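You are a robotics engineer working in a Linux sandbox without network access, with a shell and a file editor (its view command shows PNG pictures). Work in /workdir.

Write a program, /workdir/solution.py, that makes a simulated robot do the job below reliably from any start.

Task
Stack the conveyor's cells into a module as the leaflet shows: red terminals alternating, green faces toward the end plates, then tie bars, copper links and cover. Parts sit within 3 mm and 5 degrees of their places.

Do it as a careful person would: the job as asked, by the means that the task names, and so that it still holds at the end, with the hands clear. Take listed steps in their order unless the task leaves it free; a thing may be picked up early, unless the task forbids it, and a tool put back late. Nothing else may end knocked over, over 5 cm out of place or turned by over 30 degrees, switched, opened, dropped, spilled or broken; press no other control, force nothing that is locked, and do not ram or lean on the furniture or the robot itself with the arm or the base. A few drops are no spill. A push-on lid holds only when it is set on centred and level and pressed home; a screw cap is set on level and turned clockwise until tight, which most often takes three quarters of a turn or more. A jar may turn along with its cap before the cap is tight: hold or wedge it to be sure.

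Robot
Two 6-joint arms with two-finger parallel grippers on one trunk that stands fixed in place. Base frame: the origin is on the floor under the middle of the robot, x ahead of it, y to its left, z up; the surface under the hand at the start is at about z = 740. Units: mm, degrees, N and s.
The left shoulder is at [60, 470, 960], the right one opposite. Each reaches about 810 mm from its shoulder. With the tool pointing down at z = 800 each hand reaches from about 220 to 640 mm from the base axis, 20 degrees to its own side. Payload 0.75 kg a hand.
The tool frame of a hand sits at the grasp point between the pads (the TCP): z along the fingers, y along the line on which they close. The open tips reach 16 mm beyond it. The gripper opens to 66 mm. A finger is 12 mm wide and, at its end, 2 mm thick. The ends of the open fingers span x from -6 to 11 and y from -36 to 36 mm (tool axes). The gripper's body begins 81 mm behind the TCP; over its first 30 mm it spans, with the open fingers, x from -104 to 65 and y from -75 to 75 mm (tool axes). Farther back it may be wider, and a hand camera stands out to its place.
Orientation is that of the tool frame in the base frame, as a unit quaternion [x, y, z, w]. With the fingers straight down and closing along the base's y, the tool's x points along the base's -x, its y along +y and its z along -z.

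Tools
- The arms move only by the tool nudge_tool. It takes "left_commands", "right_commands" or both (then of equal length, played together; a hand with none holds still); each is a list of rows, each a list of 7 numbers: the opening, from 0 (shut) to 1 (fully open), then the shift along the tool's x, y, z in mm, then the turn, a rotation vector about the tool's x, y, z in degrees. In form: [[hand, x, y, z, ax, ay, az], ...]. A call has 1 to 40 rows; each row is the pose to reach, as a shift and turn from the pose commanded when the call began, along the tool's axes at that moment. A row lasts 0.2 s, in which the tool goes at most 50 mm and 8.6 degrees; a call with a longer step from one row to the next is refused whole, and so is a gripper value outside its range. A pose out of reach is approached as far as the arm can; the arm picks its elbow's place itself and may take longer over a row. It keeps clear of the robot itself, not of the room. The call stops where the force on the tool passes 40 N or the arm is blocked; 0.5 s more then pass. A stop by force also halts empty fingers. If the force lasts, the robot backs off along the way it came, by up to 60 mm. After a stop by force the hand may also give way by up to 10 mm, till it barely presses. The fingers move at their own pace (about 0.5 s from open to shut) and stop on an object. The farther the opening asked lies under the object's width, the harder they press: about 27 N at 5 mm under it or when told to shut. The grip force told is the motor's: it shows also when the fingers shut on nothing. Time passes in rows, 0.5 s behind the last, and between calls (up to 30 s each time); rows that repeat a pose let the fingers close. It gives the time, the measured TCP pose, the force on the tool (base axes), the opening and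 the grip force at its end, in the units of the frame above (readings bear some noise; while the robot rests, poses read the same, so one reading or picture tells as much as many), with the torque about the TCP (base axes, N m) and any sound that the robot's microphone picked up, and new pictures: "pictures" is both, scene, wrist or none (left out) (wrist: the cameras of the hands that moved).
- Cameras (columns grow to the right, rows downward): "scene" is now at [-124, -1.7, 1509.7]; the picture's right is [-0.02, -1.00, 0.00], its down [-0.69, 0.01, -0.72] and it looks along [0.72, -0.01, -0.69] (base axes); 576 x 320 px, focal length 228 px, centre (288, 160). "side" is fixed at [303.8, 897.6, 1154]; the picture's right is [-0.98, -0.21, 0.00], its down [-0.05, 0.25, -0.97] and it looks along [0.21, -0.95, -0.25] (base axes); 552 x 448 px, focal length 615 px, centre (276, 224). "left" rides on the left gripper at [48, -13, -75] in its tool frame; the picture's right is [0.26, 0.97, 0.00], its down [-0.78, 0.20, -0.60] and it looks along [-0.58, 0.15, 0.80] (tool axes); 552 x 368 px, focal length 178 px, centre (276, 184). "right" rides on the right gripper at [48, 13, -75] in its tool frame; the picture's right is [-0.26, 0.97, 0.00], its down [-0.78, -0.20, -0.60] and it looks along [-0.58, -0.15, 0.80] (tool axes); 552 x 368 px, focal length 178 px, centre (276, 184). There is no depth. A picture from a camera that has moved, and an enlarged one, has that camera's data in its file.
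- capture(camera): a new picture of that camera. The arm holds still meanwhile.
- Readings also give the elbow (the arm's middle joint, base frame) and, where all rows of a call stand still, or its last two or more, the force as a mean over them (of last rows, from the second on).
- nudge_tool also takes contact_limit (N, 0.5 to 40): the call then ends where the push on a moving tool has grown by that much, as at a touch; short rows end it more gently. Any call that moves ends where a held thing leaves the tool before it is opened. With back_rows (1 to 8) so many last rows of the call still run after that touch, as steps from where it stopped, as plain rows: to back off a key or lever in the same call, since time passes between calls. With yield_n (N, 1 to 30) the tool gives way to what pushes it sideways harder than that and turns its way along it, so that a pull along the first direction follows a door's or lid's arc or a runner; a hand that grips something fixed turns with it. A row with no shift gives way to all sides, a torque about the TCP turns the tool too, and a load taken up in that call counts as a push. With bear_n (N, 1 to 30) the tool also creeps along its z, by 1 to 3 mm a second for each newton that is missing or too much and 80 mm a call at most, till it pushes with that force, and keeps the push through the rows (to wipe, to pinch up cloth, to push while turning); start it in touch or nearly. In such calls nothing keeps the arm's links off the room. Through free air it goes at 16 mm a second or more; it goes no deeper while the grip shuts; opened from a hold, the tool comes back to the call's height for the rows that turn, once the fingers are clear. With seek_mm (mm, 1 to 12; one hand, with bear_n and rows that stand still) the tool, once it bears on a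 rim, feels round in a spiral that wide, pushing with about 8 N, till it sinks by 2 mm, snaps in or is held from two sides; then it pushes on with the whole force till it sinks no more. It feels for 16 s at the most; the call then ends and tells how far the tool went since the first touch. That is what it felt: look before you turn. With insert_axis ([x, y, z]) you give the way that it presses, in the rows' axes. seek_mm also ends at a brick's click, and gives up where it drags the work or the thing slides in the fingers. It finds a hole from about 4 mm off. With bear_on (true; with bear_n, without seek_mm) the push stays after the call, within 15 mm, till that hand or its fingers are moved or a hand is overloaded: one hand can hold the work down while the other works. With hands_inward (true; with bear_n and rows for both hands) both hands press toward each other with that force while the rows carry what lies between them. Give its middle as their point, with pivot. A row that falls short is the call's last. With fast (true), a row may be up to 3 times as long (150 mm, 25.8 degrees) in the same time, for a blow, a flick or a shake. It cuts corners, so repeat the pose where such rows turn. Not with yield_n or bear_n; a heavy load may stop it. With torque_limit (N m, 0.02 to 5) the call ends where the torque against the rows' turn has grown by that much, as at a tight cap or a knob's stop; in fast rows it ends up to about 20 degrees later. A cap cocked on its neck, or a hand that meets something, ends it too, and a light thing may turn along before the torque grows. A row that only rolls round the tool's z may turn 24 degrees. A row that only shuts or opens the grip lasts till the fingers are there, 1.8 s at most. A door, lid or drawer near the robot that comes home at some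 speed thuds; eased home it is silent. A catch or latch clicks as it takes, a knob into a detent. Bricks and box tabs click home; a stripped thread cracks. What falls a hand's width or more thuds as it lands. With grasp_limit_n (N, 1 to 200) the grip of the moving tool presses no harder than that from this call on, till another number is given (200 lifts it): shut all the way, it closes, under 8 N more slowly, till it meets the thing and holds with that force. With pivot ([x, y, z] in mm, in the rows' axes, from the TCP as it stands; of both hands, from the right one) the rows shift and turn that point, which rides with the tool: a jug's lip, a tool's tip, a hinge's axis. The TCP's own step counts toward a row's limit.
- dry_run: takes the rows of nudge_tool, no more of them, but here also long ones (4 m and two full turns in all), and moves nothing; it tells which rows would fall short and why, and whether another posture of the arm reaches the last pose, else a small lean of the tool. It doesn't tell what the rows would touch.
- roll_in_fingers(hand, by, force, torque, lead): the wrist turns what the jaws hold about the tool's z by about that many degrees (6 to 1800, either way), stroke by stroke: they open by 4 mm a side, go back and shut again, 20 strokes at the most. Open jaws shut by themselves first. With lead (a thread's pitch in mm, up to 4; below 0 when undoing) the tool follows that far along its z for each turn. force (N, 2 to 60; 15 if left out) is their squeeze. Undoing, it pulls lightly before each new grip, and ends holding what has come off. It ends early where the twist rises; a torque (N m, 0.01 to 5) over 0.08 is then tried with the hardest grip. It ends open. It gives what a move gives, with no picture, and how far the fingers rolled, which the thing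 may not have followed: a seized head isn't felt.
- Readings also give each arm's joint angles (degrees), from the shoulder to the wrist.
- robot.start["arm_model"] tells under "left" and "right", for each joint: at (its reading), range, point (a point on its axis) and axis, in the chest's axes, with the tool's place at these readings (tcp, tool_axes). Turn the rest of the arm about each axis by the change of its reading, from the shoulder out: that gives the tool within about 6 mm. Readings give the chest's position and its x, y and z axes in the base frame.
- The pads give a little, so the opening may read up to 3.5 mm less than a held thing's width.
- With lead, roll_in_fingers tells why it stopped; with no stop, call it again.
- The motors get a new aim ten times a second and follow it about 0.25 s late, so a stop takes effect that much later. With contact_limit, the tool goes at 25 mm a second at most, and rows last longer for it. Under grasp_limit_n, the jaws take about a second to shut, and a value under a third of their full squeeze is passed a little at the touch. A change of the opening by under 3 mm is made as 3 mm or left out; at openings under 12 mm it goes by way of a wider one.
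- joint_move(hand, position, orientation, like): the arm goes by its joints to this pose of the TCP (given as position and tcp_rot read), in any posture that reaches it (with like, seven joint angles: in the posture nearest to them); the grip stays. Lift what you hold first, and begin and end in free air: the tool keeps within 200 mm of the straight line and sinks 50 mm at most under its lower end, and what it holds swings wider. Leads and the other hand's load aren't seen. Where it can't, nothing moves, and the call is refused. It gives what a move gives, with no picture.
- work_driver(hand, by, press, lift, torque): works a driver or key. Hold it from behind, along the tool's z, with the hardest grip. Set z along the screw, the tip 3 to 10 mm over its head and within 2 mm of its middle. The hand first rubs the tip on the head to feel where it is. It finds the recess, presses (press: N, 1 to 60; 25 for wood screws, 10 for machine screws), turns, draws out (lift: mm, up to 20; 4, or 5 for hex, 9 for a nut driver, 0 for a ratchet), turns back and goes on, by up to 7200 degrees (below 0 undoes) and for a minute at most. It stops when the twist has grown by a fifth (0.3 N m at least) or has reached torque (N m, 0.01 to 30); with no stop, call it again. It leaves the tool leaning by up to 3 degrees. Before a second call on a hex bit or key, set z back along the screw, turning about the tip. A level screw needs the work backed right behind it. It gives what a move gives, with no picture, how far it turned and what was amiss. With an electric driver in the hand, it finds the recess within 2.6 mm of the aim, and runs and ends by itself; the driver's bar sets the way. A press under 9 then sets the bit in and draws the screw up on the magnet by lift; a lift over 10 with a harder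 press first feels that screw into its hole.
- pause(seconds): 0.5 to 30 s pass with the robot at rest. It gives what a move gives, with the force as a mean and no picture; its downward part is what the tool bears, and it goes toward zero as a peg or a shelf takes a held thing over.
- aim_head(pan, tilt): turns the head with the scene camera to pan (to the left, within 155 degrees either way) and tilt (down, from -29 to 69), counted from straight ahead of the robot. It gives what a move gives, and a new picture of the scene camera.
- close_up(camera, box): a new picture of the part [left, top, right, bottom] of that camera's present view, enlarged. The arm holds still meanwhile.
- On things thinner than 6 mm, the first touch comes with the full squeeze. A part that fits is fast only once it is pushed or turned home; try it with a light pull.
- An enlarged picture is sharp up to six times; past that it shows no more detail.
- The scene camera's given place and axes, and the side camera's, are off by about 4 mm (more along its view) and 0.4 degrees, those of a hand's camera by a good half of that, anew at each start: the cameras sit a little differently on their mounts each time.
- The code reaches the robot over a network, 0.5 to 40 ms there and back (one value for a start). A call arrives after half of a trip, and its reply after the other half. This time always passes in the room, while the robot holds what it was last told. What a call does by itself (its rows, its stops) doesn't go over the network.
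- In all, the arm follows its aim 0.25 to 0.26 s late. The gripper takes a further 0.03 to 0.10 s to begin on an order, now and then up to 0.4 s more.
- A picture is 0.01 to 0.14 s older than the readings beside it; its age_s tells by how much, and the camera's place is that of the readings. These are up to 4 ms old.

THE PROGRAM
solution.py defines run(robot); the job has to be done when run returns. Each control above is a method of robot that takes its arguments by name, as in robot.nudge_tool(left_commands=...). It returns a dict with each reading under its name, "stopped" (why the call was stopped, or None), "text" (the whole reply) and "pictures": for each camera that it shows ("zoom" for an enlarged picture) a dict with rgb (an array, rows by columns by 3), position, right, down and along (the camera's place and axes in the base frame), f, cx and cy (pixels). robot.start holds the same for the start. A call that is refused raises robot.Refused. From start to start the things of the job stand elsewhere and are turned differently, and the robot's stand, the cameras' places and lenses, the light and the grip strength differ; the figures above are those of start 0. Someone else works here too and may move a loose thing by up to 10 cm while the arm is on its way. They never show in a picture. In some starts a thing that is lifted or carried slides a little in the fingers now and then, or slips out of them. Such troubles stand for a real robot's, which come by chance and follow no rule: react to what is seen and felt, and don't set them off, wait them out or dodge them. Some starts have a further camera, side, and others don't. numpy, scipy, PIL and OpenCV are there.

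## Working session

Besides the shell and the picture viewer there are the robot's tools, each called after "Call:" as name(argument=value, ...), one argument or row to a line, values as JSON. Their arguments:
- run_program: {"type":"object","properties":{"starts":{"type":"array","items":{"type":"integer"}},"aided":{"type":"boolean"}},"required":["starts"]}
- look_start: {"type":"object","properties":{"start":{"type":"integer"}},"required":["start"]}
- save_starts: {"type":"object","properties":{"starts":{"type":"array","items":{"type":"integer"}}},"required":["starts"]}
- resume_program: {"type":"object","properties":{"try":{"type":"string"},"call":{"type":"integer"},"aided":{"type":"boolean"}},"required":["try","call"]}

Start 0 reads:
time_s: 0.0
left_position: [351.7, 1.1, 973.7]
left_tcp_rot: [0.003, 1.0, 0.008, -0.005]
left_force: [-1.3, 0.5, 0.0]
left_ft_torque: [-0.03, -0.04, 0.0]
left_finger_gap: 66.0
left_finger_force: 0.1
left_joint angles: [58.1, 47.2, 0.0, 32.6, 0.1, 101.3, 57.7]
left_elbow: [198.0, 249.0, 1119.8]
right_position: [412.8, -384.8, 1019.2]
right_tcp_rot: [-0.001, 1.0, -0.003, -0.007]
right_force: [-0.3, 1.2, -0.3]
right_ft_torque: [-0.02, -0.02, -0.01]
right_finger_gap: 66.0
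right_finger_force: 0.1
right_joint angles: [13.6, 1.7, 0.0, 95.8, -0.1, 83.3, 13.5]
right_elbow: [125.9, -454.0, 1257.8]
chest position: [-0.0, 0.1, 959.9]
chest axes: [[1.0, 0.0, 0.0], [0.0, 1.0, 0.0], [0.0, 0.0, 1.0]]
head pan, tilt: [-1.2, 43.9]
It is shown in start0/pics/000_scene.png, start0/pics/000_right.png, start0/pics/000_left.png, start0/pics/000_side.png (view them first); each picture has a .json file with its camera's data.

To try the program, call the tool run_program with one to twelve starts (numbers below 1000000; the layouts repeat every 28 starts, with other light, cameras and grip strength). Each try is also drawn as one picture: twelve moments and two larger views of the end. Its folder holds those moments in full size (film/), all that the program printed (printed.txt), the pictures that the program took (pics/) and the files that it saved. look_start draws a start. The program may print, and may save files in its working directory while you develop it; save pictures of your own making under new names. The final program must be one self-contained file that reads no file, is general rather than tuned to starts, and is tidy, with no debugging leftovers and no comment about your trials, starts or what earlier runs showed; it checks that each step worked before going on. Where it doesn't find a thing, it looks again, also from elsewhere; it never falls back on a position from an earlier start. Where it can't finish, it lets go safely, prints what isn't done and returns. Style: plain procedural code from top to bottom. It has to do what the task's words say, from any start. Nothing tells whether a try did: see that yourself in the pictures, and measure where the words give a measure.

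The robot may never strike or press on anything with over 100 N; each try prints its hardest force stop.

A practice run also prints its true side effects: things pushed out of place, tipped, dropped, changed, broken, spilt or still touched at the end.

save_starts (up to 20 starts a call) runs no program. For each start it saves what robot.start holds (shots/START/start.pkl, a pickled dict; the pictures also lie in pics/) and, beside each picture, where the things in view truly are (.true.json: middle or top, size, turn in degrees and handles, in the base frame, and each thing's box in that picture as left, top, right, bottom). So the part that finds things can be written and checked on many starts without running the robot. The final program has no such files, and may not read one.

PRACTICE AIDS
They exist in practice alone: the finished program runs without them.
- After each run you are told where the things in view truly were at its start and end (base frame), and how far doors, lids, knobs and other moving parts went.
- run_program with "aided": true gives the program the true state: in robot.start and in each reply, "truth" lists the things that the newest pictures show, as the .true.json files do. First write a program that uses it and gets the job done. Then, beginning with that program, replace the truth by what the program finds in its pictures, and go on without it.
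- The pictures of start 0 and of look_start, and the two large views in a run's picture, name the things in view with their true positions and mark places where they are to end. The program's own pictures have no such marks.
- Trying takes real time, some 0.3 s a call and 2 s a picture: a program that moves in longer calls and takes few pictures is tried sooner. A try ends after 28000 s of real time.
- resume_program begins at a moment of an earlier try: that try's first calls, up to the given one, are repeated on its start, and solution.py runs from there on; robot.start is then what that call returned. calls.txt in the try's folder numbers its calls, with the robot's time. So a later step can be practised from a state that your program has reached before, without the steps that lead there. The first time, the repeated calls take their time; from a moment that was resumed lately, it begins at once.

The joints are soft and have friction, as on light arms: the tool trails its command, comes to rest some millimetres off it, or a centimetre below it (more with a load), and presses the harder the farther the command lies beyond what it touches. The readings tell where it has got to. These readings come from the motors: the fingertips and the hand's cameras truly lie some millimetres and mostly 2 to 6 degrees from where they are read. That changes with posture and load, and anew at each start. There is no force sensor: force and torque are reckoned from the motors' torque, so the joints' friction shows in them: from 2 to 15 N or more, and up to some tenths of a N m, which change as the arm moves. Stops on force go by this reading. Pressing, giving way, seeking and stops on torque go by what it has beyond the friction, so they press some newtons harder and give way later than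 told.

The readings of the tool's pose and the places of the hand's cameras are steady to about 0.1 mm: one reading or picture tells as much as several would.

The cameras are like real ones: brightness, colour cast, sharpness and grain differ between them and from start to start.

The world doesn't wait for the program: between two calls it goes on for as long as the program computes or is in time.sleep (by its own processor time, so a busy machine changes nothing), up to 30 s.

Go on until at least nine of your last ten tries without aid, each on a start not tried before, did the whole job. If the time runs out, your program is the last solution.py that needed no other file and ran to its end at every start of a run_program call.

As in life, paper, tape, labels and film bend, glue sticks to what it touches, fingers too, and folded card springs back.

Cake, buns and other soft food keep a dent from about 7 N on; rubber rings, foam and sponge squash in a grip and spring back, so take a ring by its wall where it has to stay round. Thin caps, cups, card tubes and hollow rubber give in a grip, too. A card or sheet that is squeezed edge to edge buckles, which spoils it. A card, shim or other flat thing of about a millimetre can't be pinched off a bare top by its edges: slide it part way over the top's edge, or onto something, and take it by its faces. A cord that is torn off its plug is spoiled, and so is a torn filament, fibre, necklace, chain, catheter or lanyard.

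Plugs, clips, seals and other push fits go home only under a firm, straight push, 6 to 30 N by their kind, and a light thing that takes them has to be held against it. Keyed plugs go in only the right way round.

```bash
cd /workdir; ls -laR . | head -50; cat start0/pics/*.json; nproc; free -g; python3 -V
```

```text
.:
total 16
drwxr-xr-x  4 agent agent 4096 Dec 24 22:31 .
drwxr-xr-x 22 root  root  4096 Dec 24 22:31 ..
drwxr-xr-x  2 agent agent 4096 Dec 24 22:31 pics
drwxr-xr-x  3 agent agent 4096 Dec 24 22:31 start0

./pics:
total 8
drwxr-xr-x 2 agent agent 4096 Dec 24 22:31 .
drwxr-xr-x 4 agent agent 4096 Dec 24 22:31 ..

./start0:
total 12
drwxr-xr-x 3 agent agent 4096 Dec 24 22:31 .
drwxr-xr-x 4 agent agent 4096 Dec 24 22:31 ..
drwxr-xr-x 2 agent agent 4096 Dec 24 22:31 pics

./start0/pics:
total 1184
drwxr-xr-x 2 agent agent   4096 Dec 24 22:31 .
drwxr-xr-x 3 agent agent   4096 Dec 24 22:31 ..
-rw-r--r-- 1 agent agent    195 Jan  1  1970 000_left.json
-rw-r--r-- 1 agent agent 262073 Jan  1  1970 000_left.png
-rw-r--r-- 1 agent agent    199 Jan  1  1970 000_right.json
-rw-r--r-- 1 agent agent 296689 Jan  1  1970 000_right.png
-rw-r--r-- 1 agent agent    197 Jan  1  1970 000_scene.json
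-rw-r--r-- 1 agent agent 238507 Jan  1  1970 000_scene.png
-rw-r--r-- 1 agent agent    196 Jan  1  1970 000_side.json
-rw-r--r-- 1 agent agent 384991 Jan  1  1970 000_side.png
{"position": [304.7, -12.1, 1048.6], "right": [-0.2501, 0.968, 0.0204], "down": [0.7841, 0.1901, 0.5908], "along": [0.5681, 0.1638, -0.8065], "f": 178.0, "cx": 276.0, "cy": 184.0, "age_s": 0.027}{"position": [365.5, -371.7, 1094.6], "right": [0.2533, 0.9674, -0.0061], "down": [0.7846, -0.2017, 0.5862], "along": [0.5659, -0.1533, -0.8101], "f": 178.0, "cx": 276.0, "cy": 184.0, "age_s": 0.029}{"position": [-124.0, -1.7, 1509.7], "right": [-0.0201, -0.9998, 0.0], "down": [-0.6936, 0.0139, -0.7203], "along": [0.7201, -0.0145, -0.6937], "f": 228.2, "cx": 288.0, "cy": 160.0, "age_s": 0.017}{"position": [303.8, 897.6, 1154.0], "right": [-0.9768, -0.2139, 0.0], "down": [-0.0538, 0.2458, -0.9678], "along": [0.207, -0.9454, -0.2516], "f": 615.4, "cx": 276.0, "cy": 224.0, "age_s": 0.089}2
               total        used        free      shared  buff/cache   available
Mem:               3           0           3           0           0           3
Swap:              0           0           0
Python 3.13.15
```

View /workdir/start0/pics/000_scene.png

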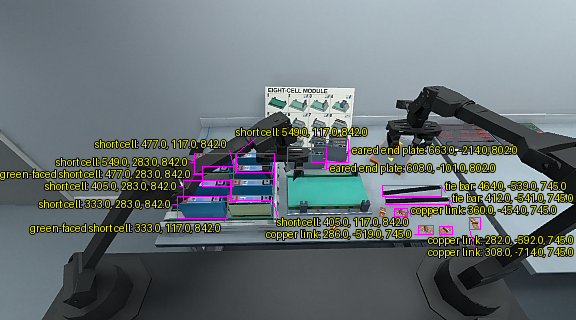

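View /workdir/start0/pics/000_right.png

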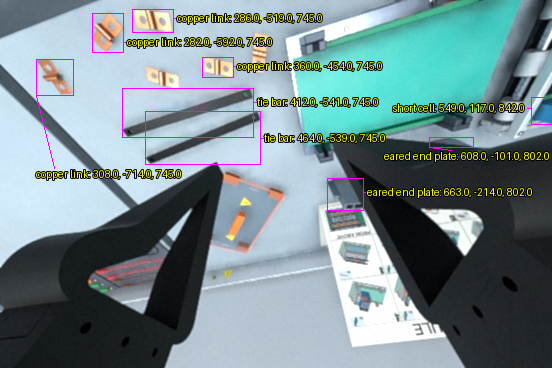

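View /workdir/start0/pics/000_left.png

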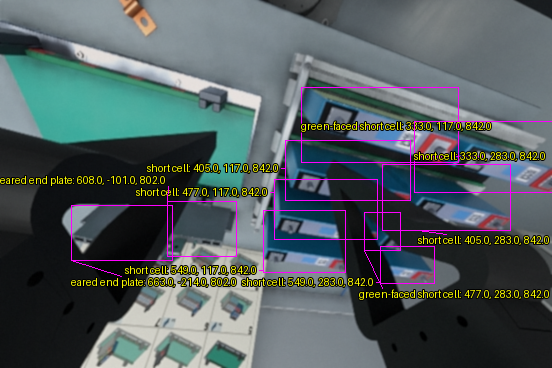

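View /workdir/start0/pics/000_side.png

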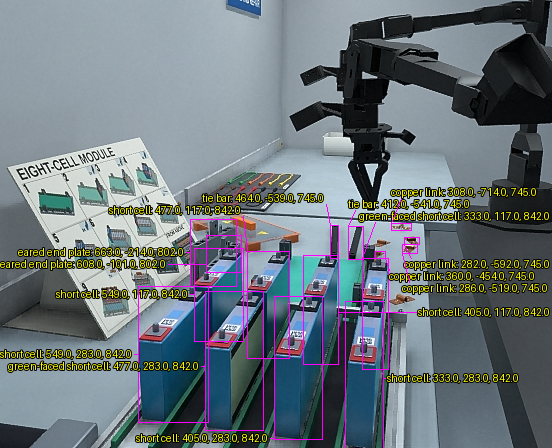

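Call:
save_starts(
  starts=[0,1,2,3,4,5,6,7,8,9,10,11,12,13,14,15,16,17,18,19],
)

```text
shots/0: start.pkl, pics/000_scene.true.json, pics/000_right.true.json, pics/000_left.true.json, pics/000_side.true.json
shots/1: start.pkl, pics/000_scene.true.json, pics/000_right.true.json, pics/000_left.true.json, pics/000_side.true.json
shots/2: start.pkl, pics/000_scene.true.json, pics/000_right.true.json, pics/000_left.true.json, pics/000_side.true.json
shots/3: start.pkl, pics/000_scene.true.json, pics/000_right.true.json, pics/000_left.true.json, pics/000_side.true.json
shots/4: start.pkl, pics/000_scene.true.json, pics/000_right.true.json, pics/000_left.true.json, pics/000_side.true.json
shots/5: start.pkl, pics/000_scene.true.json, pics/000_right.true.json, pics/000_left.true.json, pics/000_side.true.json
shots/6: start.pkl, pics/000_scene.true.json, pics/000_right.true.json, pics/000_left.true.json, pics/000_side.true.json
shots/7: start.pkl, pics/000_scene.true.json, pics/000_right.true.json, pics/000_left.true.json, pics/000_side.true.json
shots/8: start.pkl, pics/000_scene.true.json, pics/000_right.true.json, pics/000_left.true.json, pics/000_side.true.json
shots/9: start.pkl, pics/000_scene.true.json, pics/000_right.true.json, pics/000_left.true.json, pics/000_side.true.json
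shots/10: start.pkl, pics/000_scene.true.json, pics/000_right.true.json, pics/000_left.true.json, pics/000_side.true.json
shots/11: start.pkl, pics/000_scene.true.json, pics/000_right.true.json, pics/000_left.true.json, pics/000_side.true.json
shots/12: start.pkl, pics/000_scene.true.json, pics/000_right.true.json, pics/000_left.true.json, pics/000_side.true.json
shots/13: start.pkl, pics/000_scene.true.json, pics/000_right.true.json, pics/000_left.true.json, pics/000_side.true.json
shots/14: start.pkl, pics/000_scene.true.json, pics/000_right.true.json, pics/000_left.true.json, pics/000_side.true.json
shots/15: start.pkl, pics/000_scene.true.json, pics/000_right.true.json, pics/000_left.true.json, pics/000_side.true.json
shots/16: start.pkl, pics/000_scene.true.json, pics/000_right.true.json, pics/000_left.true.json, pics/000_side.true.json
shots/17: start.pkl, pics/000_scene.true.json, pics/000_right.true.json, pics/000_left.true.json, pics/000_side.true.json
shots/18: start.pkl, pics/000_scene.true.json, pics/000_right.true.json, pics/000_left.true.json, pics/000_side.true.json
shots/19: start.pkl, pics/000_scene.true.json, pics/000_right.true.json, pics/000_left.true.json, pics/000_side.true.json
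```

Call:
save_starts(
  starts=[20,21,22,23,24,25,26,27],
)

```text
shots/20: start.pkl, pics/000_scene.true.json, pics/000_right.true.json, pics/000_left.true.json, pics/000_side.true.json
shots/21: start.pkl, pics/000_scene.true.json, pics/000_right.true.json, pics/000_left.true.json, pics/000_side.true.json
shots/22: start.pkl, pics/000_scene.true.json, pics/000_right.true.json, pics/000_left.true.json, pics/000_side.true.json
shots/23: start.pkl, pics/000_scene.true.json, pics/000_right.true.json, pics/000_left.true.json, pics/000_side.true.json
shots/24: start.pkl, pics/000_scene.true.json, pics/000_right.true.json, pics/000_left.true.json, pics/000_side.true.json
shots/25: start.pkl, pics/000_scene.true.json, pics/000_right.true.json, pics/000_left.true.json, pics/000_side.true.json
shots/26: start.pkl, pics/000_scene.true.json, pics/000_right.true.json, pics/000_left.true.json, pics/000_side.true.json
shots/27: start.pkl, pics/000_scene.true.json, pics/000_right.true.json, pics/000_left.true.json, pics/000_side.true.json
```

```bash
cd /workdir; ls shots/0 shots/0/pics; cat shots/0/pics/000_scene.true.json; echo; python3 -c "
import pickle
d=pickle.load(open('shots/0/start.pkl','rb'))
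for k,v in d.items():
    if k=='pictures':
        for c,p in v.items(): print(c,{kk:(vv if kk!='rgb' else vv.shape) for kk,vv in p.items()})
    else: print(k,':',v)
"; pip list 2>/dev/null
```

```text
shots/0:
pics
start.pkl

shots/0/pics:
000_left.json
000_left.png
000_left.true.json
000_right.json
000_right.png
000_right.true.json
000_scene.json
000_scene.png
000_scene.true.json
000_side.json
000_side.png
000_side.true.json
{"time_s": 0.0, "things": [{"name": "green-faced short cell", "centre": [333.0, 117.0, 842.0], "size": [26.0, 148.0, 104.0], "yaw": -180.0, "tilt": 0, "foot_top_z": [790.0, 894.0], "box": [227, 195, 273, 217]}, {"name": "short cell", "centre": [405.0, 117.0, 842.0], "size": [26.0, 148.0, 104.0], "yaw": -180.0, "tilt": 0, "foot_top_z": [790.0, 894.0], "box": [230, 179, 273, 200]}, {"name": "short cell", "centre": [477.0, 117.0, 842.0], "size": [26.0, 148.0, 104.0], "yaw": -180.0, "tilt": 0, "foot_top_z": [790.0, 894.0], "box": [233, 165, 274, 185]}, {"name": "short cell", "centre": [549.0, 117.0, 842.0], "size": [26.0, 148.0, 104.0], "yaw": -180.0, "tilt": 0, "foot_top_z": [790.0, 894.0], "box": [236, 153, 274, 172]}, {"name": "short cell", "centre": [333.0, 283.0, 842.0], "size": [26.0, 148.0, 104.0], "yaw": -180.0, "tilt": 0, "foot_top_z": [790.0, 894.0], "box": [177, 196, 227, 218]}, {"name": "short cell", "centre": [405.0, 283.0, 842.0], "size": [26.0, 148.0, 104.0], "yaw": -180.0, "tilt": 0, "foot_top_z": [790.0, 894.0], "box": [183, 180, 231, 201]}, {"name": "short cell", "centre": [549.0, 283.0, 842.0], "size": [26.0, 148.0, 104.0], "yaw": -180.0, "tilt": 0, "foot_top_z": [790.0, 894.0], "box": [194, 153, 235, 173]}, {"name": "green-faced short cell", "centre": [477.0, 283.0, 842.0], "size": [26.0, 148.0, 104.0], "yaw": -180.0, "tilt": 0,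 "foot_top_z": [790.0, 894.0], "box": [202, 166, 233, 186]}, {"name": "eared end plate", "centre": [663.0, -214.0, 802.0], "size": [18.0, 172.0, 124.0], "yaw": -12.0, "tilt": 0, "foot_top_z": [740.0, 864.0], "box": [311, 139, 348, 162]}, {"name": "tie bar", "centre": [412.0, -541.0, 745.0], "size": [256.0, 16.0, 10.0], "yaw": -89.0, "tilt": 0, "foot_top_z": [740.0, 750.0], "box": [385, 197, 449, 204]}, {"name": "eared end plate", "centre": [608.0, -101.0, 802.0], "size": [18.0, 172.0, 124.0], "yaw": 0.0, "tilt": 0, "foot_top_z": [740.0, 864.0], "box": [287, 147, 326, 169]}, {"name": "tie bar", "centre": [464.0, -539.0, 745.0], "size": [256.0, 16.0, 10.0], "yaw": -84.0, "tilt": 0, "foot_top_z": [740.0, 750.0], "box": [382, 185, 441, 196]}, {"name": "copper link", "centre": [282.0, -592.0, 745.0], "size": [49.0, 20.0, 10.0], "yaw": 112.0, "tilt": 0, "foot_top_z": [740.0, 750.0], "box": [439, 226, 452, 234]}, {"name": "copper link", "centre": [360.0, -454.0, 745.0], "size": [49.0, 20.0, 10.0], "yaw": -114.0, "tilt": 0, "foot_top_z": [740.0, 750.0], "box": [394, 208, 407, 216]}, {"name": "copper link", "centre": [286.0, -519.0, 745.0], "size": [49.0, 20.0, 10.0], "yaw": 72.0, "tilt": 0, "foot_top_z": [740.0, 750.0], "box": [418, 225, 433, 234]}, {"name": "copper link", "centre": [308.0, -714.0, 745.0], "size": [49.0, 20.0, 10.0], "yaw": -10.0, "tilt": 0, "foot_top_z": [740.0, 750.0], "box": [469, 217, 480, 229]}]}
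stopped : None
text : time_s: 0.0
left_position: [351.7, 1.1, 973.7]
left_tcp_rot: [0.003, 1.0, 0.008, -0.005]
left_force: [-1.3, 0.5, 0.0]
left_ft_torque: [-0.03, -0.04, 0.0]
left_finger_gap: 66.0
left_finger_force: 0.1
left_joint angles: [58.1, 47.2, 0.0, 32.6, 0.1, 101.3, 57.7]
left_elbow: [198.0, 249.0, 1119.8]
right_position: [412.8, -384.8, 1019.2]
right_tcp_rot: [-0.001, 1.0, -0.003, -0.007]
right_force: [-0.3, 1.2, -0.3]
right_ft_torque: [-0.02, -0.02, -0.01]
right_finger_gap: 66.0
right_finger_force: 0.1
right_joint angles: [13.6, 1.7, 0.0, 95.8, -0.1, 83.3, 13.5]
right_elbow: [125.9, -454.0, 1257.8]
chest position: [-0.0, 0.1, 959.9]
chest axes: [[1.0, 0.0, 0.0], [0.0, 1.0, 0.0], [0.0, 0.0, 1.0]]
head pan, tilt: [-1.2, 43.9]
time_s : 0.0
left_position : [351.7, 1.1, 973.7]
left_tcp_rot : [0.003, 1.0, 0.008, -0.005]
left_force : [-1.3, 0.5, 0.0]
left_ft_torque : [-0.03, -0.04, 0.0]
left_finger_gap : 66.0
left_finger_force : 0.1
left_joint angles : [58.1, 47.2, 0.0, 32.6, 0.1, 101.3, 57.7]
left_elbow : [198.0, 249.0, 1119.8]
right_position : [412.8, -384.8, 1019.2]
right_tcp_rot : [-0.001, 1.0, -0.003, -0.007]
right_force : [-0.3, 1.2, -0.3]
right_ft_torque : [-0.02, -0.02, -0.01]
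right_finger_gap : 66.0
right_finger_force : 0.1
right_joint angles : [13.6, 1.7, 0.0, 95.8, -0.1, 83.3, 13.5]
right_elbow : [125.9, -454.0, 1257.8]
chest position : [-0.0, 0.1, 959.9]
chest axes : [[1.0, 0.0, 0.0], [0.0, 1.0, 0.0], [0.0, 0.0, 1.0]]
head pan, tilt : [-1.2, 43.9]
scene {'position': array([-124. ,   -1.7, 1509.7]), 'right': array([-0.0201, -0.9998,  0.    ]), 'down': array([-0.6936,  0.0139, -0.7203]), 'along': array([ 0.7201, -0.0145, -0.6937]), 'f': 228.2, 'cx': 288.0, 'cy': 160.0, 'age_s': 0.017, 'rgb': (320, 576, 3)}
right {'position': array([ 365.5, -371.7, 1094.6]), 'right': array([ 0.2533,  0.9674, -0.0061]), 'down': array([ 0.7846, -0.2017,  0.5862]), 'along': array([ 0.5659, -0.1533, -0.8101]), 'f': 178.0, 'cx': 276.0, 'cy': 184.0, 'age_s': 0.029, 'rgb': (368, 552, 3)}
left {'position': array([ 304.7,  -12.1, 1048.6]), 'right': array([-0.2501,  0.968 ,  0.0204]), 'down': array([0.7841, 0.1901, 0.5908]), 'along': array([ 0.5681,  0.1638, -0.8065]), 'f': 178.0, 'cx': 276.0, 'cy': 184.0, 'age_s': 0.027, 'rgb': (368, 552, 3)}
side {'position': array([ 303.8,  897.6, 1154. ]), 'right': array([-0.9768, -0.2139,  0.    ]), 'down': array([-0.0538,  0.2458, -0.9678]), 'along': array([ 0.207 , -0.9454, -0.2516]), 'f': 615.4, 'cx': 276.0, 'cy': 224.0, 'age_s': 0.089, 'rgb': (448, 552, 3)}
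arm_model : {'left': {'at': [58.09, 47.21, 0.0, 32.57, 0.11, 101.34, 57.73], 'range': [[-175.0, 175.0], [-104.0, 70.0], [0.0, 0.0], [2.0, 178.0], [-175.0, 175.0], [-105.0, 126.0], [-175.0, 175.0]], 'point': [[60.0, 470.0, -48.0], [60.0, 470.0, 0.0], [60.0, 470.0, 0.0], [197.7, 248.8, 160.1], [301.8, 81.7, 195.5], [353.8, -1.9, 213.3], [352.5, -0.2, 108.6]], 'axis': [[0.0, 0.0, -1.0], [0.8489, 0.5285, 0.0], [0.0, 0.0, 0.0], [0.8489, 0.5285, 0.0], [-0.5202, 0.8355, -0.1773], [0.8491, 0.5283, -0.0019], [0.012, -0.0158, 0.9998]], 'slides': [False, False, False, False, False, False, False], 'tcp': [351.5, 1.3, 13.6], 'tool_axes': [[-0.9999, 0.0057, 0.0113], [0.0059, 0.9999, 0.0157], [-0.0112, 0.0157, -0.9998]]}, 'right': {'at': [13.63, 1.69, 0.0, 95.84, -0.08, 83.33, 13.45], 'range': [[-175.0, 175.0], [-104.0, 70.0], [0.0, 0.0], [2.0, 178.0], [-175.0, 175.0], [-105.0, 126.0], [-175.0, 175.0]], 'point': [[60.0, -470.0, -48.1], [60.0, -470.0, 0.0], [60.0, -470.0, 0.0], [126.4, -453.9, 298.1], [319.1, -407.1, 271.9], [415.5, -383.8, 258.8], [414.0, -384.3, 154.1]], 'axis': [[0.0, 0.0, 1.0], [-0.2357, 0.9718, 0.0], [0.0, 0.0, 0.0], [-0.2357, 0.9718, 0.0], [0.9634, 0.2337, -0.131], [-0.2359, 0.9718, -0.0014], [-0.0141, -0.0049, -0.9999]], 'slides': [False, False, False, False, False, False, False], 'tcp': [412.7, -384.8, 59.1], 'tool_axes': [[-0.9999, -0.0026, 0.0133], [-0.0026, 1.0, -0.0049], [-0.0133, -0.0049, -0.9999]]}}
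```

```bash
cd /workdir; python3 -c "
import numpy, scipy, cv2, PIL; print(numpy.__version__, scipy.__version__, cv2.__version__, PIL.__version__)
try:
    import matplotlib; print('mpl')
except Exception as e: print(e)
try:
    import torch; print('torch')
except Exception as e: print(e)
try:
    import numba; print('numba')
except Exception as e: print(e)
"; which gcc g++ cc
python3 -c "
import pickle, json, glob
for s in range(28):
    d=pickle.load(open(f'shots/{s}/start.pkl','rb'))
    print('==',s,d['left_position'],d['right_position'],d['chest position'],d['head pan, tilt'],{c:(p['rgb'].shape[:2],p['f']) for c,p in d['pictures'].items()})
    print(d['pictures']['scene']['position'], d['pictures']['side']['position'] if 'side' in d['pictures'] else None, d['arm_model']['left']['point'][1])
"

```

```text
2.3.5 1.16.1 4.12.0 12.3.0
No module named 'matplotlib'
No module named 'torch'
No module named 'numba'
== 0 [351.7, 1.1, 973.7] [412.8, -384.8, 1019.2] [-0.0, 0.1, 959.9] [-1.2, 43.9] {'scene': ((320, 576), 228.2), 'right': ((368, 552), 178.0), 'left': ((368, 552), 178.0), 'side': ((448, 552), 615.4)}
[-124.    -1.7 1509.7] [ 303.8  897.6 1154. ] [60.0, 470.0, 0.0]
== 1 [344.1, 75.5, 1035.4] [365.2, -202.6, 1006.5] [0.0, -0.2, 960.0] [-13.4, 47.1] {'scene': ((320, 576), 237.2), 'right': ((368, 552), 178.0), 'left': ((368, 552), 178.0), 'side': ((448, 552), 615.4)}
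[-128.8  -18.6 1505.1] [-398.5 1344.5 1610.8] [60.0, 470.0, 0.0]
== 2 [287.1, -11.9, 1007.9] [304.3, -393.8, 1074.0] [0.0, 0.0, 960.0] [-21.2, 43.9] {'scene': ((320, 576), 256.9), 'right': ((368, 552), 178.0), 'left': ((368, 552), 178.0), 'side': ((448, 552), 525.6)}
[-129.6  -30.  1509.6] [  -48.3 -1192.5  1209.7] [60.0, 470.0, 0.0]
== 3 [351.5, 12.9, 973.6] [368.3, -314.0, 1032.6] [0.1, -0.0, 960.1] [-14.7, 45.3] {'scene': ((320, 576), 223.0), 'right': ((368, 552), 178.0), 'left': ((368, 552), 178.0), 'side': ((448, 552), 615.4)}
[-127.7  -20.7 1507.6] [ -686.2 -2165.   1802.5] [60.0, 470.0, 0.0]
== 4 [392.2, 141.1, 975.0] [359.4, -211.7, 1005.9] [-0.1, -0.1, 960.0] [3.8, 42.3] {'scene': ((320, 576), 212.9), 'right': ((368, 552), 178.0), 'left': ((368, 552), 178.0), 'side': ((448, 552), 615.4)}
[-122.8    5.6 1512.1] [  -2.5 1290.6 1305.8] [60.0, 470.0, 0.0]
== 5 [351.6, 7.9, 973.2] [417.4, -352.3, 1002.3] [0.1, -0.1, 959.9] [-10.0, 44.9] {'scene': ((320, 576), 204.0), 'right': ((368, 552), 178.0), 'left': ((368, 552), 178.0), 'side': ((448, 552), 438.8)}
[-126.   -14.2 1508.4] [  241.8 -1199.6  1268.6] [60.0, 470.0, 0.0]
== 6 [268.9, 106.3, 1070.4] [306.5, -175.3, 1075.1] [0.1, 0.1, 959.9] [0.5, 42.9] {'scene': ((320, 576), 227.1), 'right': ((368, 552), 178.0), 'left': ((368, 552), 178.0), 'side': ((448, 552), 489.3)}
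[-1.2320e+02  6.0000e-01  1.5111e+03] [  102.2 -1033.2  1364.2] [60.0, 470.0, 0.0]
== 7 [343.3, 76.6, 1006.7] [347.2, -232.7, 1086.3] [0.0, -0.0, 960.1] [2.3, 45.4] {'scene': ((320, 576), 193.3), 'right': ((368, 552), 178.0), 'left': ((368, 552), 178.0), 'side': ((448, 552), 538.4)}
[-125.2    3.2 1507.6] [   80.  -1104.9  1183.5] [60.0, 470.0, 0.0]
== 8 [343.1, 79.8, 1004.2] [315.4, -158.9, 1074.4] [0.0, 0.0, 960.1] [-9.7, 46.5] {'scene': ((320, 576), 205.6), 'right': ((368, 552), 178.0), 'left': ((368, 552), 178.0), 'side': ((448, 552), 615.4)}
[-127.2  -13.7 1506. ] [ -35.9 1613.5 1299.8] [60.0, 470.0, 0.0]
== 9 [280.3, 68.9, 1065.8] [343.4, -308.8, 1045.4] [0.1, -0.0, 959.9] [0.8, 50.8] {'scene': ((320, 576), 259.4), 'right': ((368, 552), 178.0), 'left': ((368, 552), 178.0), 'side': ((448, 552), 538.6)}
[-1.3000e+02  1.1000e+00  1.5001e+03] [  -32.6 -1038.1  1348.2] [60.0, 470.0, 0.0]
== 10 [342.2, 87.2, 1042.3] [435.0, -368.5, 1064.6] [0.1, -0.1, 960.0] [-0.9, 53.4] {'scene': ((320, 576), 232.7), 'right': ((368, 552), 178.0), 'left': ((368, 552), 178.0), 'side': ((448, 552), 615.4)}
[-1.3260e+02 -1.2000e+00  1.4966e+03] [  55.4 1158.6 1341. ] [60.0, 470.0, 0.0]
== 11 [285.7, -24.8, 973.4] [360.8, -443.2, 1007.4] [0.2, 0.0, 960.2] [-19.2, 49.8] {'scene': ((320, 576), 199.3), 'right': ((368, 552), 178.0), 'left': ((368, 552), 178.0), 'side': ((448, 552), 615.4)}
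[-133.3  -25.6 1501.4] [ 209.1  823.6 1268.4] [60.0, 470.0, 0.0]
== 12 [401.2, 588.0, 965.2] [360.7, -323.4, 1076.1] [-0.1, 0.1, 960.1] [-2.3, 53.9] {'scene': ((320, 576), 259.4), 'right': ((368, 552), 178.0), 'left': ((368, 552), 178.0), 'side': ((448, 552), 522.9)}
[-133.1   -3.  1495.9] [  813.6 -1282.6  1136.5] [60.0, 470.0, 0.0]
== 13 [347.5, 55.8, 974.9] [350.3, -227.3, 1027.6] [-0.1, 0.0, 960.1] [7.7, 52.4] {'scene': ((320, 576), 226.5), 'right': ((368, 552), 178.0), 'left': ((368, 552), 178.0), 'side': ((448, 552), 562.9)}
[-132.2   10.1 1497.9] [ 115.6  947.5 1302.8] [60.0, 470.0, 0.0]
== 14 [348.6, 49.0, 974.7] [331.4, -254.7, 1078.9] [0.0, -0.0, 959.9] [-16.7, 57.1] {'scene': ((320, 576), 229.2), 'right': ((368, 552), 178.0), 'left': ((368, 552), 178.0), 'side': ((448, 552), 445.0)}
[-139.5  -20.4 1491.9] [  -45.7 -1107.4  1230.3] [60.0, 470.0, 0.0]
== 15 [339.0, 96.6, 1025.8] [315.8, -157.9, 1080.7] [0.0, -0.0, 960.0] [-11.8, 46.2] {'scene': ((320, 576), 199.0), 'right': ((368, 552), 178.0), 'left': ((368, 552), 178.0), 'side': ((448, 552), 615.4)}
[-127.5  -16.7 1506.5] [ 101.2 1173.2 1506.6] [60.0, 470.0, 0.0]
== 16 [347.0, 56.7, 974.6] [414.0, -423.5, 1065.8] [-0.1, -0.0, 960.0] [-14.8, 57.0] {'scene': ((320, 576), 199.5), 'right': ((368, 552), 178.0), 'left': ((368, 552), 178.0), 'side': ((448, 552), 475.9)}
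[-138.7  -18.1 1492.1] [  119.6 -1144.9  1321.3] [60.0, 470.0, 0.0]
== 17 [348.2, 49.3, 1019.9] [422.5, -373.5, 1012.4] [-0.0, -0.1, 960.0] [-15.3, 47.1] {'scene': ((320, 576), 214.5), 'right': ((368, 552), 178.0), 'left': ((368, 552), 178.0), 'side': ((448, 552), 615.4)}
[-129.4  -21.2 1505.1] [  -12.4 -1419.9  1416.2] [60.0, 470.0, 0.0]
== 18 [346.4, 63.0, 1005.3] [357.0, -280.4, 1006.1] [0.2, -0.1, 959.9] [-8.5, 44.4] {'scene': ((320, 576), 253.6), 'right': ((368, 552), 178.0), 'left': ((368, 552), 178.0), 'side': ((448, 552), 615.4)}
[-125.3  -12.2 1509.1] [ 153.9  750.6 1283.4] [60.0, 470.0, 0.0]
== 19 [352.3, 6.2, 973.8] [434.1, -341.1, 1015.7] [-0.0, 0.1, 959.9] [-18.3, 57.5] {'scene': ((320, 576), 217.4), 'right': ((368, 552), 178.0), 'left': ((368, 552), 178.0), 'side': ((448, 552), 615.4)}
[-140.4  -22.  1491.5] [ 268.5  809.  1244.8] [60.0, 470.0, 0.0]
== 20 [351.2, 5.7, 973.3] [318.6, -404.8, 1039.7] [-0.1, -0.1, 959.9] [-18.5, 52.4] {'scene': ((320, 576), 210.5), 'right': ((368, 552), 178.0), 'left': ((368, 552), 178.0), 'side': ((448, 552), 429.6)}
[-135.4  -23.9 1497.9] [   14.8 -1238.6  1233.2] [60.0, 470.0, 0.0]
== 21 [337.2, 102.5, 975.0] [302.7, -182.4, 1094.9] [0.0, -0.0, 960.1] [-12.2, 47.0] {'scene': ((320, 576), 231.3), 'right': ((368, 552), 178.0), 'left': ((368, 552), 178.0), 'side': ((448, 552), 451.6)}
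[-128.3  -17.  1505.3] [  146.7 -1119.5  1241.3] [60.0, 470.0, 0.0]
== 22 [351.0, 22.7, 974.0] [374.5, -323.9, 1024.0] [-0.1, -0.2, 959.9] [-12.0, 40.1] {'scene': ((320, 576), 263.8), 'right': ((368, 552), 178.0), 'left': ((368, 552), 178.0), 'side': ((448, 552), 408.2)}
[-123.   -17.9 1515.3] [ -116.3 -1085.8  1260.3] [60.0, 470.0, 0.0]
== 23 [347.5, 56.7, 974.8] [410.2, -376.0, 1019.4] [-0.0, 0.2, 960.0] [-15.6, 56.1] {'scene': ((320, 576), 207.6), 'right': ((368, 552), 178.0), 'left': ((368, 552), 178.0), 'side': ((448, 552), 489.1)}
[-138.   -19.3 1493.3] [  178.8 -1213.6  1186.1] [60.0, 470.0, 0.0]
== 24 [347.8, 54.7, 974.6] [300.9, -185.2, 1098.9] [0.0, -0.1, 959.9] [-12.7, 44.9] {'scene': ((320, 576), 232.5), 'right': ((368, 552), 178.0), 'left': ((368, 552), 178.0), 'side': ((448, 552), 615.4)}
[-126.7  -18.1 1508.2] [  -97.2 -1393.6  1297.1] [60.0, 470.0, 0.0]
== 25 [352.2, 8.8, 1002.0] [326.7, -340.4, 1050.8] [-0.0, 0.1, 960.2] [-17.5, 57.0] {'scene': ((320, 576), 238.2), 'right': ((368, 552), 178.0), 'left': ((368, 552), 178.0), 'side': ((448, 552), 615.4)}
[-139.6  -21.2 1492.1] [    3.2 -1512.7  1365.5] [60.0, 470.0, 0.0]
== 26 [345.2, 68.5, 975.3] [442.1, -388.4, 1060.9] [0.1, -0.1, 959.8] [-14.7, 41.1] {'scene': ((320, 576), 223.4), 'right': ((368, 552), 178.0), 'left': ((368, 552), 178.0), 'side': ((448, 552), 512.5)}
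[-124.6  -21.7 1513.8] [ 315.7  785.3 1206. ] [60.0, 470.0, 0.0]
== 27 [285.3, 42.3, 1059.0] [466.4, -364.7, 997.0] [-0.1, 0.1, 960.1] [-10.1, 51.4] {'scene': ((320, 576), 215.4), 'right': ((368, 552), 178.0), 'left': ((368, 552), 178.0), 'side': ((448, 552), 439.1)}
[-131.7  -13.4 1499.3] [  -17.4 -1106.4  1130.2] [60.0, 470.0, 0.0]which: no gcc in (/usr/local/sbin:/usr/local/bin:/usr/sbin:/usr/bin:/sbin:/bin)
which: no g++ in (/usr/local/sbin:/usr/local/bin:/usr/sbin:/usr/bin:/sbin:/bin)
which: no cc in (/usr/local/sbin:/usr/local/bin:/usr/sbin:/usr/bin:/sbin:/bin)
```

```bash
cd /workdir; python3 -c "
import pickle, json, glob
for s in range(28):
    T={}
    for f in glob.glob(f'shots/{s}/pics/*.true.json'):
        for t in json.load(open(f))['things']:
            T[(t['name'],tuple(t['centre']))]=t
    print('==',s)
    from collections import defaultdict
    G=defaultdict(list)
    for (n,c),t in sorted(T.items()): G[(n,tuple(t['size']))].append((int(c[0]),int(c[1]),int(c[2]),int(t['yaw'])))
    if s<8:
      for k,v in G.items(): print('  ',k,v)
    else: print([(k[0],len(v)) for k,v in G.items()])
"

```

```text
== 0
   ('copper link', (49.0, 20.0, 10.0)) [(282, -592, 745, 112), (286, -519, 745, 72), (308, -714, 745, -10), (360, -454, 745, -114)]
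   ('eared end plate', (18.0, 172.0, 124.0)) [(608, -101, 802, 0), (663, -214, 802, -12)]
   ('green-faced short cell', (26.0, 148.0, 104.0)) [(333, 117, 842, -180), (477, 283, 842, -180)]
   ('short cell', (26.0, 148.0, 104.0)) [(333, 283, 842, -180), (405, 117, 842, -180), (405, 283, 842, -180), (477, 117, 842, -180), (549, 117, 842, -180), (549, 283, 842, -180)]
   ('tie bar', (256.0, 16.0, 10.0)) [(412, -541, 745, -89), (464, -539, 745, -84)]
== 1
   ('copper link', (49.0, 20.0, 10.0)) [(293, -403, 745, 97), (297, -157, 745, -64), (299, -515, 745, -153), (350, -643, 745, 8)]
   ('eared end plate', (18.0, 172.0, 124.0)) [(590, -58, 802, 5), (655, -165, 802, 0)]
   ('green-faced short cell', (26.0, 148.0, 104.0)) [(333, 167, 842, -180), (477, 333, 842, -180)]
   ('short cell', (26.0, 148.0, 104.0)) [(333, 333, 842, -180), (405, 167, 842, -180), (405, 333, 842, -180), (477, 167, 842, -180), (549, 167, 842, -180), (549, 333, 842, -180)]
   ('tie bar', (256.0, 16.0, 10.0)) [(400, -455, 745, -90), (454, -482, 745, -89)]
== 2
   ('copper link', (49.0, 20.0, 10.0)) [(288, -340, 745, -76), (290, -795, 745, 111), (311, -553, 745, 80), (362, -591, 745, -97)]
   ('eared end plate', (18.0, 172.0, 124.0)) [(598, -389, 802, 0), (656, -202, 802, -22)]
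   ('green-faced short cell', (26.0, 148.0, 104.0)) [(333, 17, 842, -180), (477, 183, 842, -180)]
   ('short cell', (26.0, 148.0, 104.0)) [(333, 183, 842, -180), (405, 17, 842, -180), (405, 183, 842, -180), (477, 17, 842, -180), (549, 17, 842, -180), (549, 183, 842, -180)]
   ('tie bar', (256.0, 16.0, 10.0)) [(407, -607, 745, -93), (464, -617, 745, -88)]
== 3
   ('copper link', (49.0, 20.0, 10.0)) [(290, -400, 745, -9), (294, -700, 745, -56), (347, -540, 745, 73), (372, -741, 745, 119)]
   ('eared end plate', (18.0, 172.0, 124.0)) [(610, -333, 802, 2), (672, -174, 802, 12)]
   ('green-faced short cell', (26.0, 148.0, 104.0)) [(333, 67, 842, -180), (477, 233, 842, -180)]
   ('short cell', (26.0, 148.0, 104.0)) [(333, 233, 842, -180), (405, 67, 842, -180), (405, 233, 842, -180), (477, 67, 842, -180), (549, 67, 842, -180), (549, 233, 842, -180)]
   ('tie bar', (256.0, 16.0, 10.0)) [(400, -555, 745, -90), (458, -549, 745, -87)]
== 4
   ('copper link', (49.0, 20.0, 10.0)) [(287, -246, 745, 93), (296, -50, 745, -77), (318, -388, 745, -42), (408, -579, 745, -176)]
   ('eared end plate', (18.0, 172.0, 124.0)) [(643, 83, 802, -4), (664, -132, 802, 8)]
   ('green-faced short cell', (26.0, 148.0, 104.0)) [(333, 267, 842, -180), (477, 433, 842, -180)]
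   ('short cell', (26.0, 148.0, 104.0)) [(333, 433, 842, -180), (405, 267, 842, -180), (405, 433, 842, -180), (477, 267, 842, -180), (549, 267, 842, -180), (549, 433, 842, -180)]
   ('tie bar', (256.0, 16.0, 10.0)) [(404, -341, 745, -85), (473, -335, 745, -82)]
== 5
   ('copper link', (49.0, 20.0, 10.0)) [(302, -521, 745, -81), (316, -762, 745, -42), (444, -451, 745, -113), (582, -260, 745, 63)]
   ('eared end plate', (18.0, 172.0, 124.0)) [(598, -120, 802, -2), (661, -292, 802, -11)]
   ('green-faced short cell', (26.0, 148.0, 104.0)) [(333, 67, 842, -180), (477, 233, 842, -180)]
   ('short cell', (26.0, 148.0, 104.0)) [(333, 233, 842, -180), (405, 67, 842, -180), (405, 233, 842, -180), (477, 67, 842, -180), (549, 67, 842, -180), (549, 233, 842, -180)]
   ('tie bar', (256.0, 16.0, 10.0)) [(388, -544, 745, -92), (430, -648, 745, -91)]
== 6
   ('copper link', (49.0, 20.0, 10.0)) [(282, -488, 745, -83), (295, -239, 745, -73), (305, -92, 745, 117), (323, -411, 745, -76)]
   ('eared end plate', (18.0, 172.0, 124.0)) [(601, -31, 802, 12), (667, -129, 802, 0)]
   ('green-faced short cell', (26.0, 148.0, 104.0)) [(333, 217, 842, -180), (477, 383, 842, -180)]
   ('short cell', (26.0, 148.0, 104.0)) [(333, 383, 842, -180), (405, 217, 842, -180), (405, 383, 842, -180), (477, 217, 842, -180), (549, 217, 842, -180), (549, 383, 842, -180)]
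   ('tie bar', (256.0, 16.0, 10.0)) [(399, -389, 745, -86), (448, -402, 745, -87)]
== 7
   ('copper link', (49.0, 20.0, 10.0)) [(266, -337, 745, 92), (294, -123, 745, -114), (297, -230, 745, 95), (320, -512, 745, 90)]
   ('eared end plate', (18.0, 172.0, 124.0)) [(611, 41, 802, 27), (613, -184, 802, -6)]
   ('green-faced short cell', (26.0, 148.0, 104.0)) [(333, 217, 842, -180), (477, 383, 842, -180)]
   ('short cell', (26.0, 148.0, 104.0)) [(333, 383, 842, -180), (405, 217, 842, -180), (405, 383, 842, -180), (477, 217, 842, -180), (549, 217, 842, -180), (549, 383, 842, -180)]
   ('tie bar', (256.0, 16.0, 10.0)) [(358, -398, 745, -90), (403, -446, 745, -90)]
== 8
[('copper link', 4), ('eared end plate', 2), ('green-faced short cell', 2), ('short cell', 6), ('tie bar', 2)]
== 9
[('copper link', 4), ('eared end plate', 2), ('green-faced short cell', 2), ('short cell', 6), ('tie bar', 2)]
== 10
[('copper link', 4), ('eared end plate', 2), ('green-faced short cell', 2), ('short cell', 6), ('tie bar', 2)]
== 11
[('copper link', 4), ('eared end plate', 2), ('green-faced short cell', 2), ('short cell', 6), ('tie bar', 2)]
== 12
[('copper link', 4), ('eared end plate', 2), ('green-faced short cell', 2), ('short cell', 6), ('tie bar', 2)]
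== 13
[('copper link', 4), ('eared end plate', 2), ('green-faced short cell', 2), ('short cell', 6), ('tie bar', 2)]
== 14
[('copper link', 4), ('eared end plate', 2), ('green-faced short cell', 2), ('short cell', 6), ('tie bar', 2)]
== 15
[('copper link', 4), ('eared end plate', 2), ('green-faced short cell', 2), ('short cell', 6), ('tie bar', 2)]
== 16
[('copper link', 4), ('eared end plate', 2), ('green-faced short cell', 2), ('short cell', 6), ('tie bar', 2)]
== 17
[('copper link', 4), ('eared end plate', 2), ('green-faced short cell', 2), ('short cell', 6), ('tie bar', 2)]
== 18
[('copper link', 4), ('eared end plate', 2), ('green-faced short cell', 2), ('short cell', 6), ('tie bar', 2)]
== 19
[('copper link', 4), ('eared end plate', 2), ('green-faced short cell', 2), ('short cell', 6), ('tie bar', 2)]
== 20
[('copper link', 4), ('eared end plate', 2), ('green-faced short cell', 2), ('short cell', 6), ('tie bar', 2)]
== 21
[('copper link', 4), ('eared end plate', 2), ('green-faced short cell', 2), ('short cell', 6), ('tie bar', 2)]
== 22
[('copper link', 4), ('eared end plate', 2), ('green-faced short cell', 2), ('short cell', 6), ('tie bar', 2)]
== 23
[('copper link', 4), ('eared end plate', 2), ('green-faced short cell', 2), ('short cell', 6), ('tie bar', 2)]
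== 24
[('copper link', 4), ('eared end plate', 2), ('green-faced short cell', 2), ('short cell', 6), ('tie bar', 2)]
== 25
[('copper link', 4), ('eared end plate', 2), ('green-faced short cell', 2), ('short cell', 6), ('tie bar', 2)]
== 26
[('copper link', 4), ('eared end plate', 2), ('green-faced short cell', 2), ('short cell', 6), ('tie bar', 2)]
== 27
[('copper link', 4), ('eared end plate', 2), ('green-faced short cell', 2), ('short cell', 6), ('tie bar', 2)]
```

```bash
cd /workdir; cat > solution.py <<'EOF'
import numpy as np, cv2
from scipy.spatial.transform import Rotation as R

def run(robot):
    print(robot.start.keys())
    print([a for a in dir(robot) if not a.startswith('_')])
    r = robot.joint_move(hand='left', position=[250, 600, 1050], orientation=[0,1,0,0])
    print(r['text'])
    r = robot.joint_move(hand='right', position=[200, -750, 1050], orientation=[0,1,0,0])
    print(r['text'])
    r = robot.capture(camera='scene')
    print(r['text'])
    for b in ([260,80,356,140],[260,110,356,170],[170,140,290,225],[280,160,376,220],[376,160,486,240],[360,130,456,190]):
        r = robot.close_up(camera='scene', box=b)
        p = r['pictures']['zoom']
        print({k:(v if k!='rgb' else v.shape) for k,v in p.items()})
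    print(r['text'])
EOF
```

```text
(no output)
```

Call:
run_program(
  starts=[0],
  aided=true,
)

```text
start 0: the program ran to its end; ended at 5 s after 9 calls; force stops 0; side effects: none; picture: runs/003_start0/film.png
truly, at the start (base frame, mm): green-faced short cell middle [333.0, 117.0, 842.0], turned -180.0 degrees; short cell middle [405.0, 117.0, 842.0], turned -180.0 degrees; short cell middle [477.0, 117.0, 842.0], turned -180.0 degrees; short cell middle [549.0, 117.0, 842.0], turned -180.0 degrees; short cell middle [333.0, 283.0, 842.0], turned -180.0 degrees; short cell middle [405.0, 283.0, 842.0], turned -180.0 degrees; short cell middle [549.0, 283.0, 842.0], turned -180.0 degrees; green-faced short cell middle [477.0, 283.0, 842.0], turned -180.0 degrees; eared end plate middle [663.0, -214.0, 802.0], turned -12.0 degrees; tie bar middle [412.0, -541.0, 745.0], turned -89.0 degrees; eared end plate middle [608.0, -101.0, 802.0], turned 0.0 degrees; tie bar middle [464.0, -539.0, 745.0], turned -84.0 degrees; copper link middle [282.0, -592.0, 745.0], turned 112.0 degrees; copper link middle [360.0, -454.0, 745.0], turned -114.0 degrees; copper link middle [286.0, -519.0, 745.0], turned 72.0 degrees; copper link middle [308.0, -714.0, 745.0], turned -10.0 degrees
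truly, at the end (base frame, mm): green-faced short cell middle [333.0, 117.0, 842.0], turned -180.0 degrees; short cell middle [405.0, 117.0, 842.0], turned -180.0 degrees; short cell middle [477.0, 117.0, 842.0], turned -180.0 degrees; short cell middle [549.0, 117.0, 842.0], turned -180.0 degrees; short cell middle [333.0, 283.0, 842.0], turned -180.0 degrees; short cell middle [405.0, 283.0, 842.0], turned -180.0 degrees; short cell middle [549.0, 283.0, 842.0], turned -180.0 degrees; green-faced short cell middle [477.0, 283.0, 842.0], turned -180.0 degrees; eared end plate middle [663.0, -214.0, 802.0], turned -12.0 degrees; tie bar middle [412.0, -541.0, 745.0], turned -89.0 degrees; eared end plate middle [608.0, -101.0, 802.0], turned 0.0 degrees; tie bar middle [464.0, -539.0, 745.0], turned -84.0 degrees; copper link middle [282.0, -592.0, 745.0], turned 112.0 degrees; copper link middle [360.0, -454.0, 745.0], turned -114.0 degrees; copper link middle [286.0, -519.0, 745.0], turned 72.0 degrees; copper link middle [308.0, -714.0, 745.0], turned -10.0 degrees
.3, 13.4]
right_elbow: [125.9, -454.0, 1257.8]
chest position: [-0.0, 0.1, 959.9]
chest axes: [[1.0, 0.0001, 0.0], [-0.0001, 1.0, 0.0], [0.0, 0.0, 1.0]]
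head pan, tilt: [-1.2, 43.9]
time_s: 4.8
left_position: [250.7, 600.3, 1046.5]
left_tcp_rot: [0.002, 1.0, -0.004, -0.006]
left_force: [2.8, 1.1, 1.1]
left_ft_torque: [-0.02, 0.11, 0.03]
left_finger_gap: 66.0
left_finger_force: 0.1
left_joint angles: [-34.3, -23.6, 0.0, 116.0, 0.0, 88.6, -34.5]
left_elbow: [6.0, 432.9, 1258.9]
right_position: [202.0, -751.7, 1043.6]
right_tcp_rot: [0.0, 1.0, 0.008, -0.003]
right_force: [1.7, -4.0, 0.2]
right_ft_torque: [-0.13, -0.1, -0.03]
right_finger_gap: 66.0
right_finger_force: 0.0
right_joint angles: [-63.3, -7.6, 0.0, 101.8, 0.1, 86.8, -63.4]
right_elbow: [69.0, -488.0, 1265.1]
chest position: [-0.0, 0.1, 959.9]
chest axes: [[1.0, -0.0001, 0.0], [0.0001, 1.0, 0.0], [0.0, 0.0, 1.0]]
head pan, tilt: [-1.2, 43.9]
taken
{'position': array([-124. ,   -1.7, 1509.7]), 'right': array([-0.0202, -0.9998,  0.    ]), 'down': array([-0.6936,  0.014 , -0.7203]), 'along': array([ 0.7201, -0.0145, -0.6937]), 'f': 1217.2, 'cx': 181.3, 'cy': 426.7, 'age_s': 0.035, 'rgb': (320, 576, 3)}
{'position': array([-124. ,   -1.7, 1509.7]), 'right': array([-0.0202, -0.9998,  0.    ]), 'down': array([-0.6936,  0.014 , -0.7203]), 'along': array([ 0.7201, -0.0145, -0.6937]), 'f': 1217.2, 'cx': 181.3, 'cy': 266.7, 'age_s': 0.045, 'rgb': (320, 576, 3)}
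{'position': array([-124. ,   -1.7, 1509.7]), 'right': array([-0.0202, -0.9998,  0.    ]), 'down': array([-0.6936,  0.014 , -0.7203]), 'along': array([ 0.7201, -0.0145, -0.6937]), 'f': 859.2, 'cx': 506.4, 'cy': 75.3, 'age_s': 0.032, 'rgb': (320, 576, 3)}
{'position': array([-124. ,   -1.7, 1509.7]), 'right': array([-0.0202, -0.9998,  0.    ]), 'down': array([-0.6936,  0.014 , -0.7203]), 'along': array([ 0.7201, -0.0145, -0.6937]), 'f': 1217.2, 'cx': 74.7, 'cy': 0.0, 'age_s': 0.019, 'rgb': (320, 576, 3)}
{'position': array([-124. ,   -1.7, 1509.7]), 'right': array([-0.0202, -0.9998,  0.    ]), 'down': array([-0.6936,  0.014 , -0.7203]), 'along': array([ 0.7201, -0.0145, -0.6937]), 'f': 912.9, 'cx': -284.0, 'cy': 0.0, 'age_s': 0.029, 'rgb': (320, 576, 3)}
{'position': array([-124. ,   -1.7, 1509.7]), 'right': array([-0.0201, -0.9998,  0.    ]), 'down': array([-0.6936,  0.014 , -0.7203]), 'along': array([ 0.7201, -0.0145, -0.6937]), 'f': 1217.2, 'cx': -352.0, 'cy': 160.0, 'age_s': 0.039, 'rgb': (320, 576, 3)}
5.33 times; it has an f, cx and cy of its own
```

```bash
cd /workdir; ls -R runs/003_start0; head -c 1500 runs/003_start0/printed.txt; cat runs/003_start0/calls.txt; cat runs/003_start0/pics/*.true.json | head -c 3000
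```

```text
runs/003_start0:
calls.txt
film
film.png
pics
printed.txt
solution.py

runs/003_start0/film:
00_0s.png
01_0s.png
02_0s.png
03_5s.png
04_5s.png
05_5s.png
06_5s.png
07_5s.png
08_5s.png
09_5s.png
10_5s.png
11_5s.png

runs/003_start0/pics:
000_left.json
000_left.png
000_right.json
000_right.png
000_scene.json
000_scene.png
000_side.json
000_side.png
003_scene.json
003_scene.png
004_zoom.json
004_zoom.png
005_zoom.json
005_zoom.png
006_zoom.json
006_zoom.png
007_zoom.json
007_zoom.png
008_zoom.json
008_zoom.png
009_zoom.json
009_zoom.png
dict_keys(['stopped', 'text', 'time_s', 'left_position', 'left_tcp_rot', 'left_force', 'left_ft_torque', 'left_finger_gap', 'left_finger_force', 'left_joint angles', 'left_elbow', 'right_position', 'right_tcp_rot', 'right_force', 'right_ft_torque', 'right_finger_gap', 'right_finger_force', 'right_joint angles', 'right_elbow', 'chest position', 'chest axes', 'head pan, tilt', 'truth', 'pictures', 'arm_model'])
['Refused', 'start']
time_s: 2.5
left_position: [250.8, 600.5, 1046.9]
left_tcp_rot: [0.002, 1.0, -0.004, -0.006]
left_force: [2.3, 1.2, 1.7]
left_ft_torque: [-0.01, 0.13, 0.0]
left_finger_gap: 66.0
left_finger_force: 0.1
left_joint angles: [-34.3, -23.6, 0.0, 115.9, 0.0, 88.6, -34.5]
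left_elbow: [6.0, 432.9, 1258.9]
right_position: [412.7, -384.6, 1019.1]
right_tcp_rot: [-0.002, 1.0, -0.002, -0.007]
right_force: [1.0, 1.3, -0.1]
right_ft_torque: [-0.03, -0.01, -0.03]
right_finger_gap: 66.0
right_finger_force: 0.1
right_joint angles: [13.6, 1.7, 0.0, 95.9, 0.0, 83.3, 13.4]
right_elbow: [125.9, -454.0, 1257.8]
chest position: [-0.0, 0.1, 959.9]
chest axes: [[1.0, 0.0001, 0.0], [-0.0001, 1.0, 0.0], [0.0, 0.0, 1.0]]
head pan, tilt: [-1.2, 43.9]
time_s: 4.8
left_position: [250.7, 600.3, 1046.5]
left_tcp_rot: [0.002, 1.0, -0.004, -0.006]
left_force: [2.8, 1.1, 1.1]
left_ft_torque: [-0.02, 0.11, 0.03]
left_finger_gap: 66.0
left_finger_force: 0.1
left_joint angles: [-34.3, -23.6, 0.0, 116.0, 0.0, 88.6, -34.5]
left_elbow: [6.0, 432.9, 1258.9]
right_position: [202.0, -751.7, 10431 2.5 s joint_move
2 4.8 s joint_move
3 4.8 s capture
4 4.8 s close_up
5 4.8 s close_up
6 4.8 s close_up
7 4.8 s close_up
8 4.9 s close_up
9 4.9 s close_upcat: 'runs/003_start0/pics/*.true.json': No such file or directory
```

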